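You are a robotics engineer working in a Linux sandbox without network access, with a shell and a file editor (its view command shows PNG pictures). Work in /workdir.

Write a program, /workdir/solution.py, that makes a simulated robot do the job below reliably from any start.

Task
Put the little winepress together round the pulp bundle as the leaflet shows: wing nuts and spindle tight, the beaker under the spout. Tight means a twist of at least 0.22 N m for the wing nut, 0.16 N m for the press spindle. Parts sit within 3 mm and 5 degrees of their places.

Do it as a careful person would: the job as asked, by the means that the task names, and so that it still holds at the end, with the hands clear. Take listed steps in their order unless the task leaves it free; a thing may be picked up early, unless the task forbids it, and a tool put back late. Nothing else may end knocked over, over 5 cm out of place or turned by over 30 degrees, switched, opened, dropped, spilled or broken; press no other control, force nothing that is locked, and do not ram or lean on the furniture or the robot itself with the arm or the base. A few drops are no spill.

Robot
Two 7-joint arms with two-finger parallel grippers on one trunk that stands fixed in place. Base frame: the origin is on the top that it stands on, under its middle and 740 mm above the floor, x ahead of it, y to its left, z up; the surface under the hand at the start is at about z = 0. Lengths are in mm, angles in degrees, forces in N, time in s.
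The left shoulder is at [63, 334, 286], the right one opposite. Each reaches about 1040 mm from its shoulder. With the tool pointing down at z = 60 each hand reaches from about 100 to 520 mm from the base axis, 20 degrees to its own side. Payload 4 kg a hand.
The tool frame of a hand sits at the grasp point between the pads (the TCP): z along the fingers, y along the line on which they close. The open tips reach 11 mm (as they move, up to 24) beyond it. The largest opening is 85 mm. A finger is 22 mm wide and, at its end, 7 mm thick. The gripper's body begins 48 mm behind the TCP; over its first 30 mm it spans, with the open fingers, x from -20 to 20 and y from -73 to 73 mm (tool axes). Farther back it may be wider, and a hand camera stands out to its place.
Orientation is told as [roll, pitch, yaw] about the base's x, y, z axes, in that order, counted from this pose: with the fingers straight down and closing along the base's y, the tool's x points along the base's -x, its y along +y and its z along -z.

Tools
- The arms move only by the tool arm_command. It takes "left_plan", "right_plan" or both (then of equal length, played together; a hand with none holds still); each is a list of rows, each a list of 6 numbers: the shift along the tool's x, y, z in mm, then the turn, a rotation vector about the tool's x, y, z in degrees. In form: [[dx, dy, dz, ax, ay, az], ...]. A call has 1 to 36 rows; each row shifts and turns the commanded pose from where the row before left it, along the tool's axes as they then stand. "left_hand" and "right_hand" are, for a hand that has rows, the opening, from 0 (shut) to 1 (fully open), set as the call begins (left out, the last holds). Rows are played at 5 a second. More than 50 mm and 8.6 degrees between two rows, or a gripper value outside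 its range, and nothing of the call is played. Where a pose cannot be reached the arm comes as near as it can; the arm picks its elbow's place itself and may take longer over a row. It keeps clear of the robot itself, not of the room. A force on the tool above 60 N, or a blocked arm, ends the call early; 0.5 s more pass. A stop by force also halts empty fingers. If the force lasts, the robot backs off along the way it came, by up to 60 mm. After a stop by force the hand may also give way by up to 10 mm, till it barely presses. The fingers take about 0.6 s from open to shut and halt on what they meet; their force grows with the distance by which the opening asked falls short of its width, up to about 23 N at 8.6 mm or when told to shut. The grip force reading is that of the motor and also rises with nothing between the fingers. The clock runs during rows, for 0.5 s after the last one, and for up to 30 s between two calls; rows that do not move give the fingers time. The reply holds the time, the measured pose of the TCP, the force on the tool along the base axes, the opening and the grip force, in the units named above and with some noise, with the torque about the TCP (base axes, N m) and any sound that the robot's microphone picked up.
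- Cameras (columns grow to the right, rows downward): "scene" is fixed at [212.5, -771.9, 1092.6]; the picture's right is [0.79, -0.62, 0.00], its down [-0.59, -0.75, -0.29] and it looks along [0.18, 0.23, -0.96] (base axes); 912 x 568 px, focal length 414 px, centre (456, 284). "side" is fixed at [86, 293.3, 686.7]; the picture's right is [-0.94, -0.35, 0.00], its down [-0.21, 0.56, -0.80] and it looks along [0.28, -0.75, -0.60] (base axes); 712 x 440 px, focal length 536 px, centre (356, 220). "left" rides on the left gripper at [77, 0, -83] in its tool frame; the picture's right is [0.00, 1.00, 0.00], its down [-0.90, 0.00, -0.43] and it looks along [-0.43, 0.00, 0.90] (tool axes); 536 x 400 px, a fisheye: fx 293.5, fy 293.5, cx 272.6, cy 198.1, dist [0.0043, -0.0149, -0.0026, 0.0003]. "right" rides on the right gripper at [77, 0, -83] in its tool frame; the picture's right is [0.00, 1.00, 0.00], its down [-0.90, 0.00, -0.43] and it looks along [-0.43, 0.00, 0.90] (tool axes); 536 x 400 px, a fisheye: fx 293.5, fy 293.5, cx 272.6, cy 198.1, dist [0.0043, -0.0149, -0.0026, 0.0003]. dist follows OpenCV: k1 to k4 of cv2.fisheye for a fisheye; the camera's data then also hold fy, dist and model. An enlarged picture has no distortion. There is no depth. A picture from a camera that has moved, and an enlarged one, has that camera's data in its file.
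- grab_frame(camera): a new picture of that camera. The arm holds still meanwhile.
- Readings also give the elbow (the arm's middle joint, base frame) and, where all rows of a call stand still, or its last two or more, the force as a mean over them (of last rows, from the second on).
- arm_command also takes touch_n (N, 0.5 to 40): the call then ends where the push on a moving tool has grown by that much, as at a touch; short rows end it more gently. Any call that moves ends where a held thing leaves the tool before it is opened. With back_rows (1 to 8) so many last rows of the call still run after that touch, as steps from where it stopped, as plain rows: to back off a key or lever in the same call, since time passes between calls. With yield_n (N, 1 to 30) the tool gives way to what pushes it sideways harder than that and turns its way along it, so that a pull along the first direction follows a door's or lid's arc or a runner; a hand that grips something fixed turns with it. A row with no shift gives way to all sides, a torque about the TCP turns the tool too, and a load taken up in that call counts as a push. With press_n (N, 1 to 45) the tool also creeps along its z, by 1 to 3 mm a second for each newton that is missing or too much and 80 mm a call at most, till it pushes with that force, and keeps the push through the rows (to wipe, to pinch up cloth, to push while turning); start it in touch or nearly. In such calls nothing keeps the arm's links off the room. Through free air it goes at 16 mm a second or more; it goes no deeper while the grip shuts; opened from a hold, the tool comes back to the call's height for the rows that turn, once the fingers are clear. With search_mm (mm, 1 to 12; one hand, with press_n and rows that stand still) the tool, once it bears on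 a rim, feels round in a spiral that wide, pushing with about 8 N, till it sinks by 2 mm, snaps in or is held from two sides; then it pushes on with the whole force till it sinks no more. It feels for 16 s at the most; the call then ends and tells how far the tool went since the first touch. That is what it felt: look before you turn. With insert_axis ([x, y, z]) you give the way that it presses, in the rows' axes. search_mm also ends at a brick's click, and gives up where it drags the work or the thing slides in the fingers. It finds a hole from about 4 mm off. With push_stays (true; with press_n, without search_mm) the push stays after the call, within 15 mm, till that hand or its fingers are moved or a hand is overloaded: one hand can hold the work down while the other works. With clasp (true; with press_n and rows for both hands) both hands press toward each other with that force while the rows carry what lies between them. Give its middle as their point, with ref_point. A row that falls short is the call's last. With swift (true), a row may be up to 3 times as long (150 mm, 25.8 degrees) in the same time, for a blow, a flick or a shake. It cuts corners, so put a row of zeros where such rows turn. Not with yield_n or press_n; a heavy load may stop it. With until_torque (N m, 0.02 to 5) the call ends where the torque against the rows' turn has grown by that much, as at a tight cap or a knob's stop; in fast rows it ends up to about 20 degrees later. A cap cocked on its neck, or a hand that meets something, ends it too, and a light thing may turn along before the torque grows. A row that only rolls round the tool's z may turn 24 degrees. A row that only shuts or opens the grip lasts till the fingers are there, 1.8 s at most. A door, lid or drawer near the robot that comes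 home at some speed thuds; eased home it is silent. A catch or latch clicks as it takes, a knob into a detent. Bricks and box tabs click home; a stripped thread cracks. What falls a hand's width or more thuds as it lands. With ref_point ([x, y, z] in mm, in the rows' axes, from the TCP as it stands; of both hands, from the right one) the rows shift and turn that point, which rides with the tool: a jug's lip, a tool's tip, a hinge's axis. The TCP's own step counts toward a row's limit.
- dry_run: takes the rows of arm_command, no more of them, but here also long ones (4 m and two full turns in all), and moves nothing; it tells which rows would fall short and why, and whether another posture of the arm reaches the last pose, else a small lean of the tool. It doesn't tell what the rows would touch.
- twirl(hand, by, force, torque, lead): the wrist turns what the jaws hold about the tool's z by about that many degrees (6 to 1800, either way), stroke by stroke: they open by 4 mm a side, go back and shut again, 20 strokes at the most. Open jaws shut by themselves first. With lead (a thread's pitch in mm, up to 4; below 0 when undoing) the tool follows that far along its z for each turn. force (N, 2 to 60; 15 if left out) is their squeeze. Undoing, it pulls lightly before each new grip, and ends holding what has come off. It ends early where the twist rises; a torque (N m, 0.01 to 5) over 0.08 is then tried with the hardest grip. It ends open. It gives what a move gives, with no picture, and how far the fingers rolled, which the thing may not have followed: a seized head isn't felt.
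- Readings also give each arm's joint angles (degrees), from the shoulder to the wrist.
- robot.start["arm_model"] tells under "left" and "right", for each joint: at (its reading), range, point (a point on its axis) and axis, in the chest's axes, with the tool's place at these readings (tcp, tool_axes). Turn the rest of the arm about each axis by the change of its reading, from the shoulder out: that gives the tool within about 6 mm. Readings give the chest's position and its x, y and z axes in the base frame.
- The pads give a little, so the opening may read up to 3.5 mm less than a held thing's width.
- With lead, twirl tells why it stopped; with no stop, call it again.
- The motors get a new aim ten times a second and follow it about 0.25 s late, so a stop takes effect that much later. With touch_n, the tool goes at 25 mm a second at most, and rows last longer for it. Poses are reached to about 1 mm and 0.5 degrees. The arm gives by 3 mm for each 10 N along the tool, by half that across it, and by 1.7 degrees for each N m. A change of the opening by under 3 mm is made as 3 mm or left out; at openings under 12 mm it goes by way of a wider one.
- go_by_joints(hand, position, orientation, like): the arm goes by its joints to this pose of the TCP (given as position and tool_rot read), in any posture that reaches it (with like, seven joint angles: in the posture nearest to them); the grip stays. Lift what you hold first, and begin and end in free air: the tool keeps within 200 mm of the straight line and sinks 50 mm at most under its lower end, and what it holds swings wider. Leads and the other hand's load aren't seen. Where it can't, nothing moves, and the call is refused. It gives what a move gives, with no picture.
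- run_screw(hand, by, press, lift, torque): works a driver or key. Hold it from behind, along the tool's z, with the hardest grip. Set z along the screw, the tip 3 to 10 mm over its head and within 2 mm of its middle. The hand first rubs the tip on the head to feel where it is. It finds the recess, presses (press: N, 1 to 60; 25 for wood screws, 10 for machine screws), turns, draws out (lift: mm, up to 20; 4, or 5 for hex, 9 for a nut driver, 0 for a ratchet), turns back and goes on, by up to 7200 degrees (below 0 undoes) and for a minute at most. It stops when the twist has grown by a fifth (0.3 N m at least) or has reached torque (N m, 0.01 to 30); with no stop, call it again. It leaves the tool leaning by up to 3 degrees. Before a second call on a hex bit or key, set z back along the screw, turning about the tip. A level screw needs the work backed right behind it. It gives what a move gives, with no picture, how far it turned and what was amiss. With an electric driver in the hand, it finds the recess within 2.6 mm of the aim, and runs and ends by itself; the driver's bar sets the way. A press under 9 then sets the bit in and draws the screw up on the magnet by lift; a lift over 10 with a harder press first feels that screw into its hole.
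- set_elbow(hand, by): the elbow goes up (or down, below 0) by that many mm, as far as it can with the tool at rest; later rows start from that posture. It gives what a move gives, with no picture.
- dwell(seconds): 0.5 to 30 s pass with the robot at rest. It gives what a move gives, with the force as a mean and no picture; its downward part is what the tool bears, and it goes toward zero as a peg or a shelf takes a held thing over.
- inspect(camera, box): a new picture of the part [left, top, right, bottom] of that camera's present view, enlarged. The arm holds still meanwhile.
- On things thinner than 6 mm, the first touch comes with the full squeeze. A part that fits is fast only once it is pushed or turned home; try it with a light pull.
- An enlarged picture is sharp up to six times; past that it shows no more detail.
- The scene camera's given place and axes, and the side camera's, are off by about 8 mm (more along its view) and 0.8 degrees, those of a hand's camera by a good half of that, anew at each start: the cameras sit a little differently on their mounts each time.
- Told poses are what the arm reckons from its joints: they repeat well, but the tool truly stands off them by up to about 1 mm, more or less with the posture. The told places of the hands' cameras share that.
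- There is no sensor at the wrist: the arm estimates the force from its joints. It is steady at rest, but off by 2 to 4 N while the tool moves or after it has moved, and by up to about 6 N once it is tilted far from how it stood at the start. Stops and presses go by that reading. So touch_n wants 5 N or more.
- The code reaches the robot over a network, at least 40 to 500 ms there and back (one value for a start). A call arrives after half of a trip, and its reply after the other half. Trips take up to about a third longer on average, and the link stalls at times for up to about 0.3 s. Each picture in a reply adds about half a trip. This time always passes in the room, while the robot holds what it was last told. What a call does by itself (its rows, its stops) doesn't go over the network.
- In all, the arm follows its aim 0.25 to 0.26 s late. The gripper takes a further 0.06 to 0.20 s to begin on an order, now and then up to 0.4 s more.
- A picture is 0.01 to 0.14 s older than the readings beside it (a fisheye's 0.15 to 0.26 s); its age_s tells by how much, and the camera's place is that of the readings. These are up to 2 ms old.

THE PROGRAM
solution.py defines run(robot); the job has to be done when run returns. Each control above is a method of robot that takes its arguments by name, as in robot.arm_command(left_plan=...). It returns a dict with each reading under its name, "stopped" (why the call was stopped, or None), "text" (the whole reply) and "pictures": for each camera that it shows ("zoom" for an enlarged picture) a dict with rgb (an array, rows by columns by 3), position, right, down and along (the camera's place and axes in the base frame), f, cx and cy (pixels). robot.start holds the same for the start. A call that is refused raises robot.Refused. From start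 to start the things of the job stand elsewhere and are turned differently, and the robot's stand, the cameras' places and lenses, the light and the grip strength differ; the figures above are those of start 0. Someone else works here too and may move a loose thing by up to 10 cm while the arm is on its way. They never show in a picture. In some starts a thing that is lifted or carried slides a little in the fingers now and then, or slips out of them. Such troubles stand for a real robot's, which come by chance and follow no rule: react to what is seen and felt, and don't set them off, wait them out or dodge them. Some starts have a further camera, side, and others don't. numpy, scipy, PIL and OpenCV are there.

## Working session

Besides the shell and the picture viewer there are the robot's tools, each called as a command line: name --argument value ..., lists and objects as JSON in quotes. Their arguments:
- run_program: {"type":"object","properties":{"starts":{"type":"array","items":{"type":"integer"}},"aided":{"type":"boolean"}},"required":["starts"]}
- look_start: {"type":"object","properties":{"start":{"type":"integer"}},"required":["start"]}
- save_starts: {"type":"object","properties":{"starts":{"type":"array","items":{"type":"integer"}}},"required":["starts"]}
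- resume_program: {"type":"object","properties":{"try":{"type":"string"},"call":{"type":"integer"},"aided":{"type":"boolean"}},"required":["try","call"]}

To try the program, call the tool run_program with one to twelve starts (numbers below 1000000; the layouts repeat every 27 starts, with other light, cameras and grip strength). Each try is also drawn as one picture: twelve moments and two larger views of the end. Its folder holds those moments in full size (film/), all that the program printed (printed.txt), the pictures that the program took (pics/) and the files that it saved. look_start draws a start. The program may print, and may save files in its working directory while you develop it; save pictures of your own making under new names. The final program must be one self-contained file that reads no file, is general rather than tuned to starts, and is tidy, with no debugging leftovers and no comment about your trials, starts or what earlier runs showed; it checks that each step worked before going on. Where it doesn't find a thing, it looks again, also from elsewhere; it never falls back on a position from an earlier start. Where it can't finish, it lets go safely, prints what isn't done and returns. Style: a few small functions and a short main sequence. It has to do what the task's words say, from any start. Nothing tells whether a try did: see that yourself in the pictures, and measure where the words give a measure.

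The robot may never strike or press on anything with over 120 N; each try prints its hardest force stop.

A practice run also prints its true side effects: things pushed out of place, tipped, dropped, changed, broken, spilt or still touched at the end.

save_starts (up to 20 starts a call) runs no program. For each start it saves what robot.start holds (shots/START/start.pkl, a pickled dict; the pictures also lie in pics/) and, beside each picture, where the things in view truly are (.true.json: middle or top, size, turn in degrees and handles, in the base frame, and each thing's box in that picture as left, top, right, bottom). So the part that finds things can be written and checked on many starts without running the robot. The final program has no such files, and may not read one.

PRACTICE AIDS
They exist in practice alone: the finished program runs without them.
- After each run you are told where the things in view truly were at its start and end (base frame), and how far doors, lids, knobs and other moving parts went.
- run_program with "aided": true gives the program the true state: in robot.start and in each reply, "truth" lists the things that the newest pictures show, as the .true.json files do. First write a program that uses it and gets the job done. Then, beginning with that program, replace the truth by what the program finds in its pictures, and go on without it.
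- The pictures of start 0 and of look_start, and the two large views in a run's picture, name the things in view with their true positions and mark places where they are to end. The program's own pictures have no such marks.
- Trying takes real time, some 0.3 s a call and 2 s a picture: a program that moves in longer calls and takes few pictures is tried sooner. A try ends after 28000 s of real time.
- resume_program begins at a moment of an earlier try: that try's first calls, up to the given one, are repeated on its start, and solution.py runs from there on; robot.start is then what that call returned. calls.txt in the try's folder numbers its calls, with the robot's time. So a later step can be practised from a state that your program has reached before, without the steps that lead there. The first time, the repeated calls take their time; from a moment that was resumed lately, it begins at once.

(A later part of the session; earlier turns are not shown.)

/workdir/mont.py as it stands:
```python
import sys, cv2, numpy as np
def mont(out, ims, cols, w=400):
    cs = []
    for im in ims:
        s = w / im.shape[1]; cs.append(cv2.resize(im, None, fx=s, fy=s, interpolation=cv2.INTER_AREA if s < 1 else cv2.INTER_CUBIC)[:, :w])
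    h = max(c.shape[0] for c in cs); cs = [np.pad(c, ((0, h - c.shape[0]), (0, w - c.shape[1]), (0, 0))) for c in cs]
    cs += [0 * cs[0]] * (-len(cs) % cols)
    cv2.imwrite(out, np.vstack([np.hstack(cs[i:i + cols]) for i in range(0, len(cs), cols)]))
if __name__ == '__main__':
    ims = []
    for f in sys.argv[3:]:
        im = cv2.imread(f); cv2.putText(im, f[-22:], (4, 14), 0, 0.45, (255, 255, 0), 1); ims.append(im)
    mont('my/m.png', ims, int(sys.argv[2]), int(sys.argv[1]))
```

run_program --starts '[227,208,209,210,211,215,216,217,218,220]'

```text
start 227: the program ran to its end; ended at 1170 s after 479 calls; force stops 0; side effects: none; picture: runs/053_start227/film.png
truly, at the start (base frame, mm): winepress base middle [296.0, -442.0, 101.0], turned -93.0 degrees; oak stave middle [169.0, -112.0, 52.0], turned -96.0 degrees; oak stave middle [164.0, -164.0, 52.0], turned -96.0 degrees; oak stave middle [159.0, -216.0, 52.0], turned -96.0 degrees; oak stave middle [217.0, -117.0, 52.0], turned -96.0 degrees; oak stave middle [212.0, -169.0, 52.0], turned -96.0 degrees; oak stave middle [207.0, -220.0, 52.0], turned -96.0 degrees; oak stave middle [265.0, -122.0, 52.0], turned -96.0 degrees; oak stave middle [260.0, -173.0, 52.0], turned -96.0 degrees; oak stave middle [254.0, -225.0, 52.0], turned -96.0 degrees; tied pulp bundle middle [271.0, -736.0, 34.0], turned -80.0 degrees; steel hoop middle [389.0, -197.0, 10.0], turned -94.0 degrees; wooden follower middle [587.0, -654.0, 22.0], turned 18.0 degrees; crossbeam middle [388.0, -769.0, 9.0], turned -88.0 degrees; juice beaker middle [135.0, -743.0, 19.0], turned -130.0 degrees; wing nut middle [236.0, -891.0, 10.0], turned -97.0 degrees
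truly, at the end (base frame, mm): winepress base middle [296.0, -442.0, 101.0], turned -93.0 degrees; oak stave middle [268.0, -420.0, 105.0], turned -112.0 degrees; oak stave middle [291.0, -493.0, 105.0], turned 147.0 degrees; oak stave middle [178.0, -318.0, 5.0], turned 85.0 degrees; oak stave middle [367.0, -483.0, 105.0], turned -133.0 degrees; oak stave middle [266.0, -461.0, 105.0], turned 107.0 degrees; oak stave middle [294.0, -238.0, 52.0], turned -69.0 degrees; oak stave middle [382.0, -446.0, 105.0], turned 87.0 degrees; oak stave middle [371.0, -407.0, 105.0], turned 127.0 degrees; oak stave middle [296.0, -390.0, 105.0], turned -153.0 degrees; tied pulp bundle middle [322.0, -443.0, 106.0], turned -172.0 degrees; steel hoop middle [416.0, -187.0, 10.0], turned -94.0 degrees; wooden follower middle [587.0, -654.0, 22.0], turned 18.0 degrees; crossbeam middle [388.0, -769.0, 9.0], turned -88.0 degrees; juice beaker middle [135.0, -743.0, 19.0], turned -130.0 degrees; wing nut middle [236.0, -891.0, 10.0], turned -97.0 degrees
Stopped: the stave lies out of reach. Not done: staves, hoop, follower, crossbeam, wing nuts, tightening the wing nuts, spindle, tightening the spindle, beaker

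start 208: the program ran to its end; ended at 1136 s after 597 calls; force stops 0; side effects: none; picture: runs/053_start208/film.png
truly, at the start (base frame, mm): winepress base middle [366.0, -515.0, 101.0], turned -89.0 degrees; oak stave middle [192.0, -171.0, 52.0], turned -108.0 degrees; oak stave middle [177.0, -220.0, 52.0], turned -108.0 degrees; oak stave middle [161.0, -270.0, 52.0], turned -108.0 degrees; oak stave middle [238.0, -185.0, 52.0], turned -108.0 degrees; oak stave middle [223.0, -235.0, 52.0], turned -108.0 degrees; oak stave middle [207.0, -284.0, 52.0], turned -108.0 degrees; oak stave middle [284.0, -200.0, 52.0], turned -108.0 degrees; oak stave middle [268.0, -249.0, 52.0], turned -108.0 degrees; oak stave middle [253.0, -299.0, 52.0], turned -108.0 degrees; tied pulp bundle middle [111.0, -526.0, 28.0], turned -140.0 degrees; steel hoop middle [438.0, -201.0, 10.0], turned -11.0 degrees; wooden follower middle [256.0, -902.0, 22.0], turned -91.0 degrees; crossbeam middle [440.0, -836.0, 9.0], turned -92.0 degrees; juice beaker middle [173.0, -663.0, 19.0], turned 96.0 degrees; wing nut middle [96.0, -843.0, 10.0], turned 19.0 degrees
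truly, at the end (base frame, mm): winepress base middle [364.0, -514.0, 101.0], turned -89.0 degrees; oak stave middle [361.0, -463.0, 105.0], turned -148.0 degrees; oak stave middle [403.0, -572.0, 105.0], turned -169.0 degrees; oak stave middle [401.0, -455.0, 105.0], turned 171.0 degrees; oak stave middle [335.0, -495.0, 105.0], turned 72.0 degrees; oak stave middle [362.0, -566.0, 105.0], turned 151.0 degrees; oak stave middle [436.0, -474.0, 105.0], turned 131.0 degrees; oak stave middle [438.0, -550.0, 105.0], turned 52.0 degrees; oak stave middle [336.0, -535.0, 105.0], turned 111.0 degrees; oak stave middle [450.0, -512.0, 105.0], turned 91.0 degrees; tied pulp bundle middle [391.0, -514.0, 106.0], turned -109.0 degrees; steel hoop middle [392.0, -514.0, 146.0], turned -99.0 degrees; wooden follower middle [391.0, -515.0, 136.0], turned -75.0 degrees; crossbeam middle [391.0, -512.0, 181.0], turned -89.0 degrees; juice beaker middle [275.0, -516.0, 23.0], turned 52.0 degrees; wing nut middle [394.0, -638.0, 201.0], turned -73.0 degrees
The winepress is together.

start 209: the program ran to its end; ended at 1230 s after 659 calls; force stops 0; side effects: none; picture: runs/053_start209/film.png
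truly, at the start (base frame, mm): winepress base middle [376.0, -526.0, 101.0], turned -84.0 degrees; oak stave middle [166.0, -178.0, 52.0], turned -65.0 degrees; oak stave middle [188.0, -226.0, 52.0], turned -65.0 degrees; oak stave middle [210.0, -273.0, 52.0], turned -65.0 degrees; oak stave middle [210.0, -158.0, 52.0], turned -65.0 degrees; oak stave middle [231.0, -206.0, 52.0], turned -65.0 degrees; oak stave middle [253.0, -253.0, 52.0], turned -65.0 degrees; oak stave middle [253.0, -138.0, 52.0], turned -65.0 degrees; oak stave middle [275.0, -186.0, 52.0], turned -65.0 degrees; oak stave middle [297.0, -233.0, 52.0], turned -65.0 degrees; tied pulp bundle middle [303.0, -768.0, 33.0], turned 42.0 degrees; steel hoop middle [446.0, -210.0, 10.0], turned -161.0 degrees; wooden follower middle [169.0, -922.0, 22.0], turned -2.0 degrees; crossbeam middle [547.0, -736.0, 9.0], turned -6.0 degrees; juice beaker middle [124.0, -445.0, 19.0], turned -143.0 degrees; wing nut middle [525.0, -930.0, 10.0], turned 5.0 degrees
truly, at the end (base frame, mm): winepress base middle [376.0, -527.0, 101.0], turned -84.0 degrees; oak stave middle [444.0, -481.0, 105.0], turned 136.0 degrees; oak stave middle [407.0, -464.0, 105.0], turned 176.0 degrees; oak stave middle [345.0, -510.0, 105.0], turned -104.0 degrees; oak stave middle [350.0, -550.0, 105.0], turned 116.0 degrees; oak stave middle [379.0, -579.0, 105.0], turned 156.0 degrees; oak stave middle [419.0, -581.0, 105.0], turned 16.0 degrees; oak stave middle [452.0, -557.0, 105.0], turned 56.0 degrees; oak stave middle [462.0, -518.0, 105.0], turned 96.0 degrees; oak stave middle [368.0, -476.0, 105.0], turned 36.0 degrees; tied pulp bundle middle [402.0, -524.0, 106.0], turned -41.0 degrees; steel hoop middle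 [402.0, -524.0, 146.0], turned 115.0 degrees; wooden follower middle [404.0, -524.0, 136.0], turned 19.0 degrees; crossbeam middle [402.0, -524.0, 181.0], turned -84.0 degrees; juice beaker middle [287.0, -537.0, 23.0], turned 132.0 degrees; wing nut middle [390.0, -400.0, 201.0], turned 142.0 degrees
The winepress is together.

start 210: the program ran to its end; ended at 1717 s after 857 calls; force stops 0; side effects: none; picture: runs/053_start210/film.png
truly, at the start (base frame, mm): winepress base middle [344.0, -498.0, 101.0], turned -88.0 degrees; oak stave middle [169.0, -196.0, 52.0], turned -75.0 degrees; oak stave middle [182.0, -246.0, 52.0], turned -75.0 degrees; oak stave middle [196.0, -297.0, 52.0], turned -75.0 degrees; oak stave middle [215.0, -184.0, 52.0], turned -75.0 degrees; oak stave middle [228.0, -234.0, 52.0], turned -75.0 degrees; oak stave middle [242.0, -284.0, 52.0], turned -75.0 degrees; oak stave middle [261.0, -171.0, 52.0], turned -75.0 degrees; oak stave middle [275.0, -221.0, 52.0], turned -75.0 degrees; oak stave middle [288.0, -271.0, 52.0], turned -75.0 degrees; tied pulp bundle middle [104.0, -758.0, 28.0], turned -165.0 degrees; steel hoop middle [454.0, -253.0, 10.0], turned 11.0 degrees; wooden follower middle [135.0, -929.0, 22.0], turned 73.0 degrees; crossbeam middle [452.0, -835.0, 9.0], turned -83.0 degrees; juice beaker middle [114.0, -444.0, 19.0], turned 67.0 degrees; wing nut middle [160.0, -642.0, 10.0], turned 104.0 degrees
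truly, at the end (base frame, mm): winepress base middle [341.0, -497.0, 101.0], turned -88.0 degrees; oak stave middle [413.0, -456.0, 105.0], turned 133.0 degrees; oak stave middle [377.0, -437.0, 105.0], turned 173.0 degrees; oak stave middle [311.0, -478.0, 105.0], turned -108.0 degrees; oak stave middle [341.0, -549.0, 105.0], turned 153.0 degrees; oak stave middle [428.0, -493.0, 105.0], turned 92.0 degrees; oak stave middle [381.0, -554.0, 105.0], turned 12.0 degrees; oak stave middle [416.0, -532.0, 105.0], turned -127.0 degrees; oak stave middle [337.0, -446.0, 105.0], turned 33.0 degrees; oak stave middle [314.0, -518.0, 105.0], turned -68.0 degrees; tied pulp bundle middle [368.0, -496.0, 106.0], turned 138.0 degrees; steel hoop middle [369.0, -497.0, 146.0], turned -88.0 degrees; wooden follower middle [369.0, -496.0, 136.0], turned 114.0 degrees; crossbeam middle [369.0, -497.0, 181.0], turned -88.0 degrees; juice beaker middle [252.0, -502.0, 23.0], turned -8.0 degrees; wing nut middle [374.0, -620.0, 201.0], turned -68.0 degrees
The winepress is together.

start 211: the program ran to its end; ended at 1451 s after 708 calls; force stops 0; side effects: none; picture: runs/053_start211/film.png
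truly, at the start (base frame, mm): winepress base middle [307.0, -520.0, 101.0], turned -92.0 degrees; oak stave middle [149.0, -178.0, 52.0], turned -94.0 degrees; oak stave middle [146.0, -230.0, 52.0], turned -94.0 degrees; oak stave middle [143.0, -282.0, 52.0], turned -94.0 degrees; oak stave middle [197.0, -181.0, 52.0], turned -94.0 degrees; oak stave middle [194.0, -233.0, 52.0], turned -94.0 degrees; oak stave middle [191.0, -285.0, 52.0], turned -94.0 degrees; oak stave middle [245.0, -184.0, 52.0], turned -94.0 degrees; oak stave middle [242.0, -236.0, 52.0], turned -94.0 degrees; oak stave middle [238.0, -288.0, 52.0], turned -94.0 degrees; tied pulp bundle middle [238.0, -748.0, 34.0], turned -77.0 degrees; steel hoop middle [393.0, -227.0, 10.0], turned -74.0 degrees; wooden follower middle [220.0, -910.0, 22.0], turned 52.0 degrees; crossbeam middle [463.0, -829.0, 9.0], turned -94.0 degrees; juice beaker middle [551.0, -634.0, 19.0], turned 18.0 degrees; wing nut middle [97.0, -645.0, 10.0], turned -2.0 degrees
truly, at the end (base frame, mm): winepress base middle [307.0, -520.0, 101.0], turned -92.0 degrees; oak stave middle [393.0, -523.0, 105.0], turned 88.0 degrees; oak stave middle [346.0, -462.0, 105.0], turned 168.0 degrees; oak stave middle [279.0, -498.0, 105.0], turned -112.0 degrees; oak stave middle [302.0, -571.0, 105.0], turned 148.0 degrees; oak stave middle [342.0, -580.0, 105.0], turned -172.0 degrees; oak stave middle [381.0, -484.0, 105.0], turned 128.0 degrees; oak stave middle [277.0, -540.0, 105.0], turned 108.0 degrees; oak stave middle [306.0, -468.0, 105.0], turned -152.0 degrees; oak stave middle [378.0, -561.0, 105.0], turned -132.0 degrees; tied pulp bundle middle [333.0, -522.0, 106.0], turned -155.0 degrees; steel hoop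 middle [335.0, -521.0, 146.0], turned -16.0 degrees; wooden follower middle [334.0, -522.0, 136.0], turned 35.0 degrees; crossbeam middle [334.0, -522.0, 181.0], turned -92.0 degrees; juice beaker middle [551.0, -634.0, 19.0], turned 18.0 degrees; wing nut middle [338.0, -670.0, 9.0], turned 166.0 degrees
Stopped: the nut is lost. Not done: wing nuts, tightening the wing nuts, spindle, tightening the spindle, beaker

start 215: the program ran to its end; ended at 1217 s after 614 calls; force stops 0; side effects: none; picture: runs/053_start215/film.png
truly, at the start (base frame, mm): winepress base middle [305.0, -86.0, 101.0], turned -1.0 degrees; oak stave middle [128.0, 205.0, 52.0], turned -79.0 degrees; oak stave middle [138.0, 154.0, 52.0], turned -79.0 degrees; oak stave middle [148.0, 103.0, 52.0], turned -79.0 degrees; oak stave middle [175.0, 214.0, 52.0], turned -79.0 degrees; oak stave middle [185.0, 163.0, 52.0], turned -79.0 degrees; oak stave middle [195.0, 112.0, 52.0], turned -79.0 degrees; oak stave middle [222.0, 223.0, 52.0], turned -79.0 degrees; oak stave middle [232.0, 172.0, 52.0], turned -79.0 degrees; oak stave middle [242.0, 121.0, 52.0], turned -79.0 degrees; tied pulp bundle middle [257.0, -313.0, 33.0], turned 98.0 degrees; steel hoop middle [407.0, 147.0, 10.0], turned -160.0 degrees; wooden follower middle [167.0, -510.0, 22.0], turned -66.0 degrees; crossbeam middle [635.0, -414.0, 9.0], turned -85.0 degrees; juice beaker middle [137.0, -255.0, 19.0], turned -20.0 degrees; wing nut middle [386.0, -298.0, 10.0], turned 103.0 degrees
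truly, at the end (base frame, mm): winepress base middle [305.0, -86.0, 101.0], turned 0.0 degrees; oak stave middle [344.0, -13.0, 105.0], turned 140.0 degrees; oak stave middle [306.0, 1.0, 105.0], turned 180.0 degrees; oak stave middle [267.0, -13.0, 105.0], turned -140.0 degrees; oak stave middle [247.0, -48.0, 105.0], turned 80.0 degrees; oak stave middle [284.0, -115.0, 105.0], turned 160.0 degrees; oak stave middle [325.0, -115.0, 105.0], turned -161.0 degrees; oak stave middle [364.0, -48.0, 105.0], turned -80.0 degrees; oak stave middle [253.0, -88.0, 105.0], turned -60.0 degrees; oak stave middle [357.0, -89.0, 105.0], turned -120.0 degrees; tied pulp bundle middle [304.0, -59.0, 106.0], turned 127.0 degrees; steel hoop middle [305.0, -58.0, 146.0], turned 156.0 degrees; wooden follower middle [304.0, -60.0, 136.0], turned 10.0 degrees; crossbeam middle [306.0, -58.0, 181.0], turned 180.0 degrees; juice beaker middle [304.0, -173.0, 23.0], turned -83.0 degrees; wing nut middle [430.0, -59.0, 201.0], turned -169.0 degrees
The winepress is together.

start 216: the program ran to its end; ended at 1312 s after 720 calls; force stops 0; side effects: none; picture: runs/053_start216/film.png
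truly, at the start (base frame, mm): winepress base middle [409.0, -510.0, 101.0], turned -87.0 degrees; oak stave middle [201.0, -160.0, 52.0], turned -98.0 degrees; oak stave middle [194.0, -212.0, 52.0], turned -98.0 degrees; oak stave middle [188.0, -263.0, 52.0], turned -98.0 degrees; oak stave middle [249.0, -167.0, 52.0], turned -98.0 degrees; oak stave middle [242.0, -218.0, 52.0], turned -98.0 degrees; oak stave middle [235.0, -270.0, 52.0], turned -98.0 degrees; oak stave middle [297.0, -173.0, 52.0], turned -98.0 degrees; oak stave middle [290.0, -225.0, 52.0], turned -98.0 degrees; oak stave middle [283.0, -276.0, 52.0], turned -98.0 degrees; tied pulp bundle middle [165.0, -692.0, 33.0], turned 40.0 degrees; steel hoop middle [440.0, -134.0, 10.0], turned -72.0 degrees; wooden follower middle [246.0, -850.0, 22.0], turned -82.0 degrees; crossbeam middle [555.0, -824.0, 9.0], turned -169.0 degrees; juice beaker middle [159.0, -390.0, 19.0], turned -33.0 degrees; wing nut middle [245.0, -508.0, 10.0], turned -59.0 degrees
truly, at the end (base frame, mm): winepress base middle [409.0, -510.0, 101.0], turned -87.0 degrees; oak stave middle [381.0, -532.0, 105.0], turned 112.0 degrees; oak stave middle [480.0, -469.0, 105.0], turned 132.0 degrees; oak stave middle [444.0, -450.0, 105.0], turned 173.0 degrees; oak stave middle [496.0, -506.0, 105.0], turned 93.0 degrees; oak stave middle [408.0, -562.0, 105.0], turned 153.0 degrees; oak stave middle [449.0, -567.0, 105.0], turned -167.0 degrees; oak stave middle [380.0, -491.0, 105.0], turned 72.0 degrees; oak stave middle [484.0, -545.0, 105.0], turned 53.0 degrees; oak stave middle [404.0, -459.0, 105.0], turned 32.0 degrees; tied pulp bundle middle [435.0, -508.0, 106.0], turned -14.0 degrees; steel hoop middle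 [437.0, -509.0, 146.0], turned 22.0 degrees; wooden follower middle [437.0, -509.0, 136.0], turned -62.0 degrees; crossbeam middle [436.0, -510.0, 181.0], turned 93.0 degrees; juice beaker middle [321.0, -512.0, 23.0], turned -150.0 degrees; wing nut middle [431.0, -384.0, 201.0], turned -36.0 degrees
The winepress is together.

start 217: the program ran to its end; ended at 1149 s after 613 calls; force stops 0; side effects: none; picture: runs/053_start217/film.png
truly, at the start (base frame, mm): winepress base middle [377.0, -517.0, 101.0], turned -90.0 degrees; oak stave middle [227.0, -166.0, 52.0], turned -107.0 degrees; oak stave middle [213.0, -216.0, 52.0], turned -107.0 degrees; oak stave middle [198.0, -265.0, 52.0], turned -107.0 degrees; oak stave middle [273.0, -179.0, 52.0], turned -107.0 degrees; oak stave middle [259.0, -229.0, 52.0], turned -107.0 degrees; oak stave middle [244.0, -279.0, 52.0], turned -107.0 degrees; oak stave middle [319.0, -193.0, 52.0], turned -107.0 degrees; oak stave middle [305.0, -243.0, 52.0], turned -107.0 degrees; oak stave middle [290.0, -293.0, 52.0], turned -107.0 degrees; tied pulp bundle middle [344.0, -763.0, 34.0], turned -99.0 degrees; steel hoop middle [435.0, -245.0, 10.0], turned -90.0 degrees; wooden follower middle [80.0, -817.0, 22.0], turned -103.0 degrees; crossbeam middle [651.0, -713.0, 9.0], turned 141.0 degrees; juice beaker middle [133.0, -448.0, 19.0], turned -38.0 degrees; wing nut middle [192.0, -591.0, 10.0], turned -36.0 degrees
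truly, at the end (base frame, mm): winepress base middle [377.0, -517.0, 101.0], turned -90.0 degrees; oak stave middle [463.0, -517.0, 105.0], turned 91.0 degrees; oak stave middle [375.0, -568.0, 105.0], turned 151.0 degrees; oak stave middle [413.0, -458.0, 105.0], turned 170.0 degrees; oak stave middle [449.0, -554.0, 105.0], turned 51.0 degrees; oak stave middle [348.0, -537.0, 105.0], turned 110.0 degrees; oak stave middle [449.0, -478.0, 105.0], turned 131.0 degrees; oak stave middle [415.0, -575.0, 105.0], turned -170.0 degrees; oak stave middle [348.0, -497.0, 105.0], turned -110.0 degrees; oak stave middle [374.0, -465.0, 105.0], turned 30.0 degrees; tied pulp bundle middle [405.0, -516.0, 106.0], turned 170.0 degrees; steel hoop middle [405.0, -516.0, 146.0], turned -119.0 degrees; wooden follower middle [404.0, -517.0, 136.0], turned -117.0 degrees; crossbeam middle [404.0, -518.0, 181.0], turned 91.0 degrees; juice beaker middle [287.0, -518.0, 23.0], turned -142.0 degrees; wing nut middle [405.0, -642.0, 201.0], turned 112.0 degrees
The winepress is together.

start 218: the program ran to its end; ended at 1225 s after 633 calls; force stops 0; side effects: none; picture: runs/053_start218/film.png
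truly, at the start (base frame, mm): winepress base middle [365.0, -503.0, 101.0], turned -95.0 degrees; oak stave middle [205.0, -161.0, 52.0], turned -123.0 degrees; oak stave middle [177.0, -205.0, 52.0], turned -123.0 degrees; oak stave middle [148.0, -249.0, 52.0], turned -123.0 degrees; oak stave middle [245.0, -187.0, 52.0], turned -123.0 degrees; oak stave middle [217.0, -231.0, 52.0], turned -123.0 degrees; oak stave middle [189.0, -275.0, 52.0], turned -123.0 degrees; oak stave middle [285.0, -214.0, 52.0], turned -123.0 degrees; oak stave middle [257.0, -257.0, 52.0], turned -123.0 degrees; oak stave middle [229.0, -301.0, 52.0], turned -123.0 degrees; tied pulp bundle middle [324.0, -755.0, 34.0], turned -85.0 degrees; steel hoop middle [452.0, -207.0, 10.0], turned -82.0 degrees; wooden follower middle [155.0, -909.0, 22.0], turned -158.0 degrees; crossbeam middle [445.0, -825.0, 9.0], turned -90.0 degrees; juice beaker middle [177.0, -491.0, 19.0], turned -62.0 degrees; wing nut middle [205.0, -711.0, 10.0], turned 136.0 degrees
truly, at the end (base frame, mm): winepress base middle [365.0, -503.0, 101.0], turned -95.0 degrees; oak stave middle [334.0, -521.0, 105.0], turned 105.0 degrees; oak stave middle [397.0, -565.0, 105.0], turned -175.0 degrees; oak stave middle [408.0, -448.0, 105.0], turned 166.0 degrees; oak stave middle [434.0, -548.0, 105.0], turned -135.0 degrees; oak stave middle [367.0, -452.0, 105.0], turned -154.0 degrees; oak stave middle [441.0, -472.0, 105.0], turned 125.0 degrees; oak stave middle [338.0, -481.0, 105.0], turned 65.0 degrees; oak stave middle [451.0, -511.0, 105.0], turned 85.0 degrees; oak stave middle [358.0, -555.0, 105.0], turned 146.0 degrees; tied pulp bundle middle [393.0, -506.0, 106.0], turned -166.0 degrees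; steel hoop middle [392.0, -507.0, 146.0], turned 20.0 degrees; wooden follower middle [392.0, -506.0, 136.0], turned -179.0 degrees; crossbeam middle [392.0, -505.0, 181.0], turned -95.0 degrees; juice beaker middle [276.0, -495.0, 23.0], turned -91.0 degrees; wing nut middle [403.0, -381.0, 201.0], turned -33.0 degrees
The winepress is together.

start 220: the program ran to its end; ended at 1146 s after 590 calls; force stops 0; side effects: none; picture: runs/053_start220/film.png
truly, at the start (base frame, mm): winepress base middle [354.0, -451.0, 101.0], turned -89.0 degrees; oak stave middle [156.0, -135.0, 52.0], turned -94.0 degrees; oak stave middle [152.0, -187.0, 52.0], turned -94.0 degrees; oak stave middle [148.0, -239.0, 52.0], turned -94.0 degrees; oak stave middle [204.0, -139.0, 52.0], turned -94.0 degrees; oak stave middle [200.0, -191.0, 52.0], turned -94.0 degrees; oak stave middle [196.0, -243.0, 52.0], turned -94.0 degrees; oak stave middle [252.0, -143.0, 52.0], turned -94.0 degrees; oak stave middle [248.0, -195.0, 52.0], turned -94.0 degrees; oak stave middle [244.0, -246.0, 52.0], turned -94.0 degrees; tied pulp bundle middle [87.0, -629.0, 28.0], turned 20.0 degrees; steel hoop middle [425.0, -165.0, 10.0], turned 28.0 degrees; wooden follower middle [242.0, -896.0, 22.0], turned 22.0 degrees; crossbeam middle [445.0, -775.0, 9.0], turned -90.0 degrees; juice beaker middle [174.0, -401.0, 19.0], turned 111.0 degrees; wing nut middle [352.0, -666.0, 10.0], turned -49.0 degrees
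truly, at the end (base frame, mm): winepress base middle [353.0, -451.0, 101.0], turned -89.0 degrees; oak stave middle [325.0, -472.0, 105.0], turned 111.0 degrees; oak stave middle [392.0, -509.0, 105.0], turned -169.0 degrees; oak stave middle [389.0, -391.0, 105.0], turned 171.0 degrees; oak stave middle [427.0, -487.0, 105.0], turned -129.0 degrees; oak stave middle [352.0, -503.0, 105.0], turned 151.0 degrees; oak stave middle [425.0, -411.0, 105.0], turned 131.0 degrees; oak stave middle [324.0, -431.0, 105.0], turned 71.0 degrees; oak stave middle [349.0, -400.0, 105.0], turned -149.0 degrees; oak stave middle [440.0, -449.0, 105.0], turned 91.0 degrees; tied pulp bundle middle [380.0, -449.0, 106.0], turned -24.0 degrees; steel hoop middle [381.0, -450.0, 146.0], turned 121.0 degrees; wooden follower middle [380.0, -450.0, 136.0], turned 8.0 degrees; crossbeam middle [381.0, -451.0, 181.0], turned -89.0 degrees; juice beaker middle [264.0, -454.0, 23.0], turned 69.0 degrees; wing nut middle [378.0, -326.0, 201.0], turned 159.0 degrees
The winepress is together.
```

```bash
cd /workdir; for s in 227 208 209 210 211 215 216 217 218 220; do d=runs/053_start$s; echo "$s $(stat -c %y $d/solution.py | cut -c12-19) $(stat -c %y $d/film.png | cut -c12-19) grabs: $(grep grab_frame $d/calls.txt | awk '{printf "%d ",$2}')"; done; python3 - <<'EOF'
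import cv2, numpy as np, glob
from mont import mont
ims=[]
for s,t0,n in ((227,150,27),(211,500,27)):
    L=[l.split() for l in open(f'runs/053_start{s}/calls.txt')]
    pc=[(int(l[0]),float(l[1]),l[3]) for l in L if l[3] in('grab_frame','inspect')]
    files=[f for f in sorted(glob.glob(f'runs/053_start{s}/pics/*.png'),key=lambda f:int(f.split('/')[-1].split('_')[0])) if not f.split('/')[-1].startswith('000')]
    sel=[(p,f) for p,f in zip(pc,files) if p[1]>t0 and p[2]=='inspect']
    for i in np.linspace(0,len(sel)-1,n).astype(int):
        p,f=sel[i]; im=cv2.resize(cv2.imread(f),(300,300)); cv2.putText(im,f'{s} t{p[1]:.0f}',(3,20),0,0.75,(255,255,0),2); ims.append(im)
mont('my/f053.png',ims,9,200)
EOF
```

```text
227 13:10:15 00:00:00 grabs: 11 14 17 20 22 25 157 160 162 165 168 171 236 240 242 245 249 251 505 508 510 513 516 519 571 574 577 580 582 586 698 700 703 706 709 711 
208 13:11:08 00:00:00 grabs: 8 10 13 15 17 19 466 467 476 481 496 
209 13:10:15 00:00:00 grabs: 9 11 13 15 17 19 491 492 502 507 518 
210 13:10:42 00:00:00 grabs: 11 13 16 18 21 23 651 654 656 659 661 664 736 738 748 753 769 871 874 876 879 881 884 994 996 999 1002 1004 1006 
211 13:10:15 00:00:00 grabs: 11 15 18 21 24 27 565 568 579 585 600 663 666 669 673 676 679 755 758 762 765 768 771 808 811 814 817 821 824 879 883 886 889 892 896 931 934 938 941 944 947 968 971 974 978 981 984 988 1016 1020 1023 1026 1029 1032 1067 1070 1074 1077 1080 1083 1139 1142 1145 1148 1152 1162 1194 1197 1201 1204 1207 1210 1246 1249 1252 1256 1259 1269 1291 1295 1298 1301 1305 1308 1312 
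215 13:10:39 00:00:00 grabs: 20 22 25 27 30 32 486 487 497 504 513 1146 1149 1151 1154 1156 1158 
216 13:11:12 00:00:00 grabs: 9 12 14 16 18 21 526 528 531 533 535 537 575 577 579 581 583 585 642 644 653 659 667 
217 13:10:43 00:00:00 grabs: 10 12 15 17 19 22 463 465 474 479 488 
218 13:10:44 00:00:00 grabs: 10 12 14 17 19 21 495 496 506 511 524 
220 13:10:12 00:00:00 grabs: 11 14 16 18 21 23 484 486 499 504 
```

View /workdir/my/f053.png

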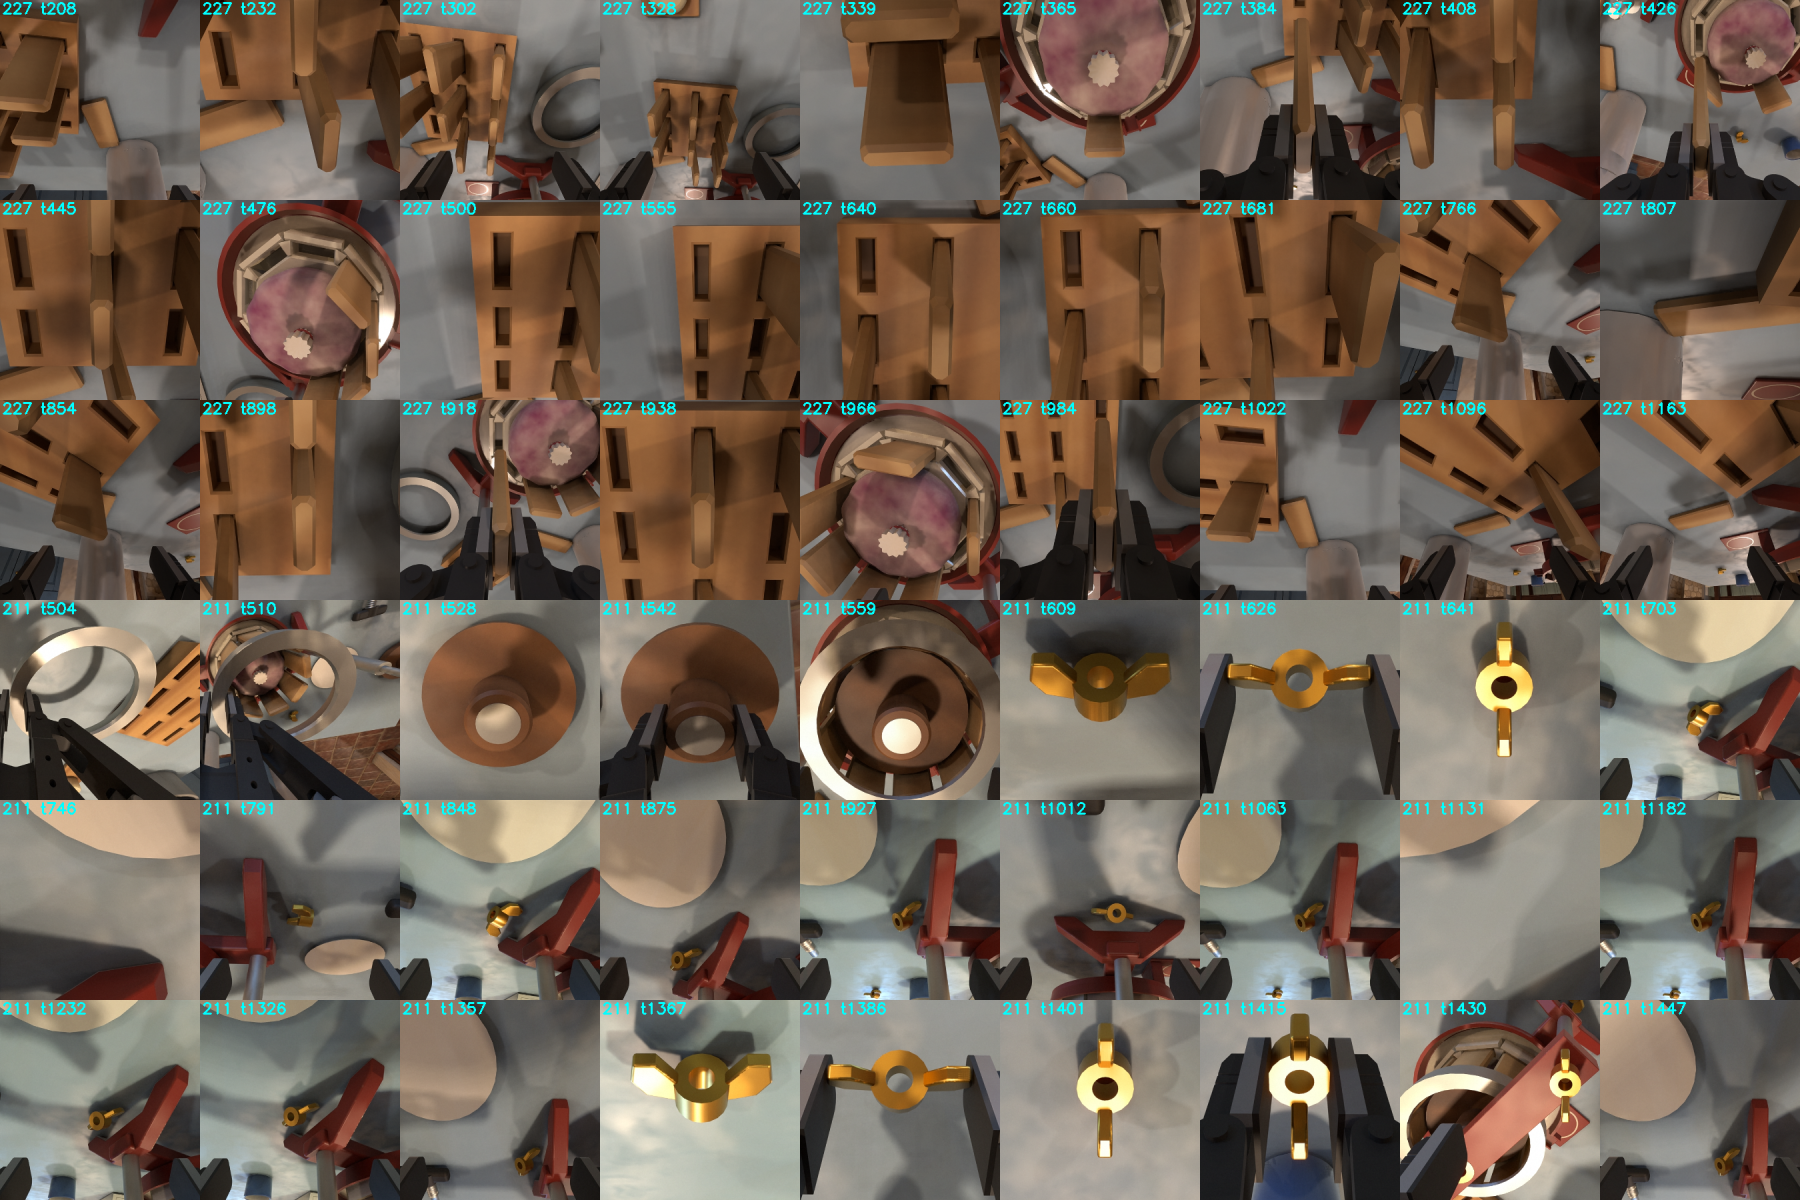

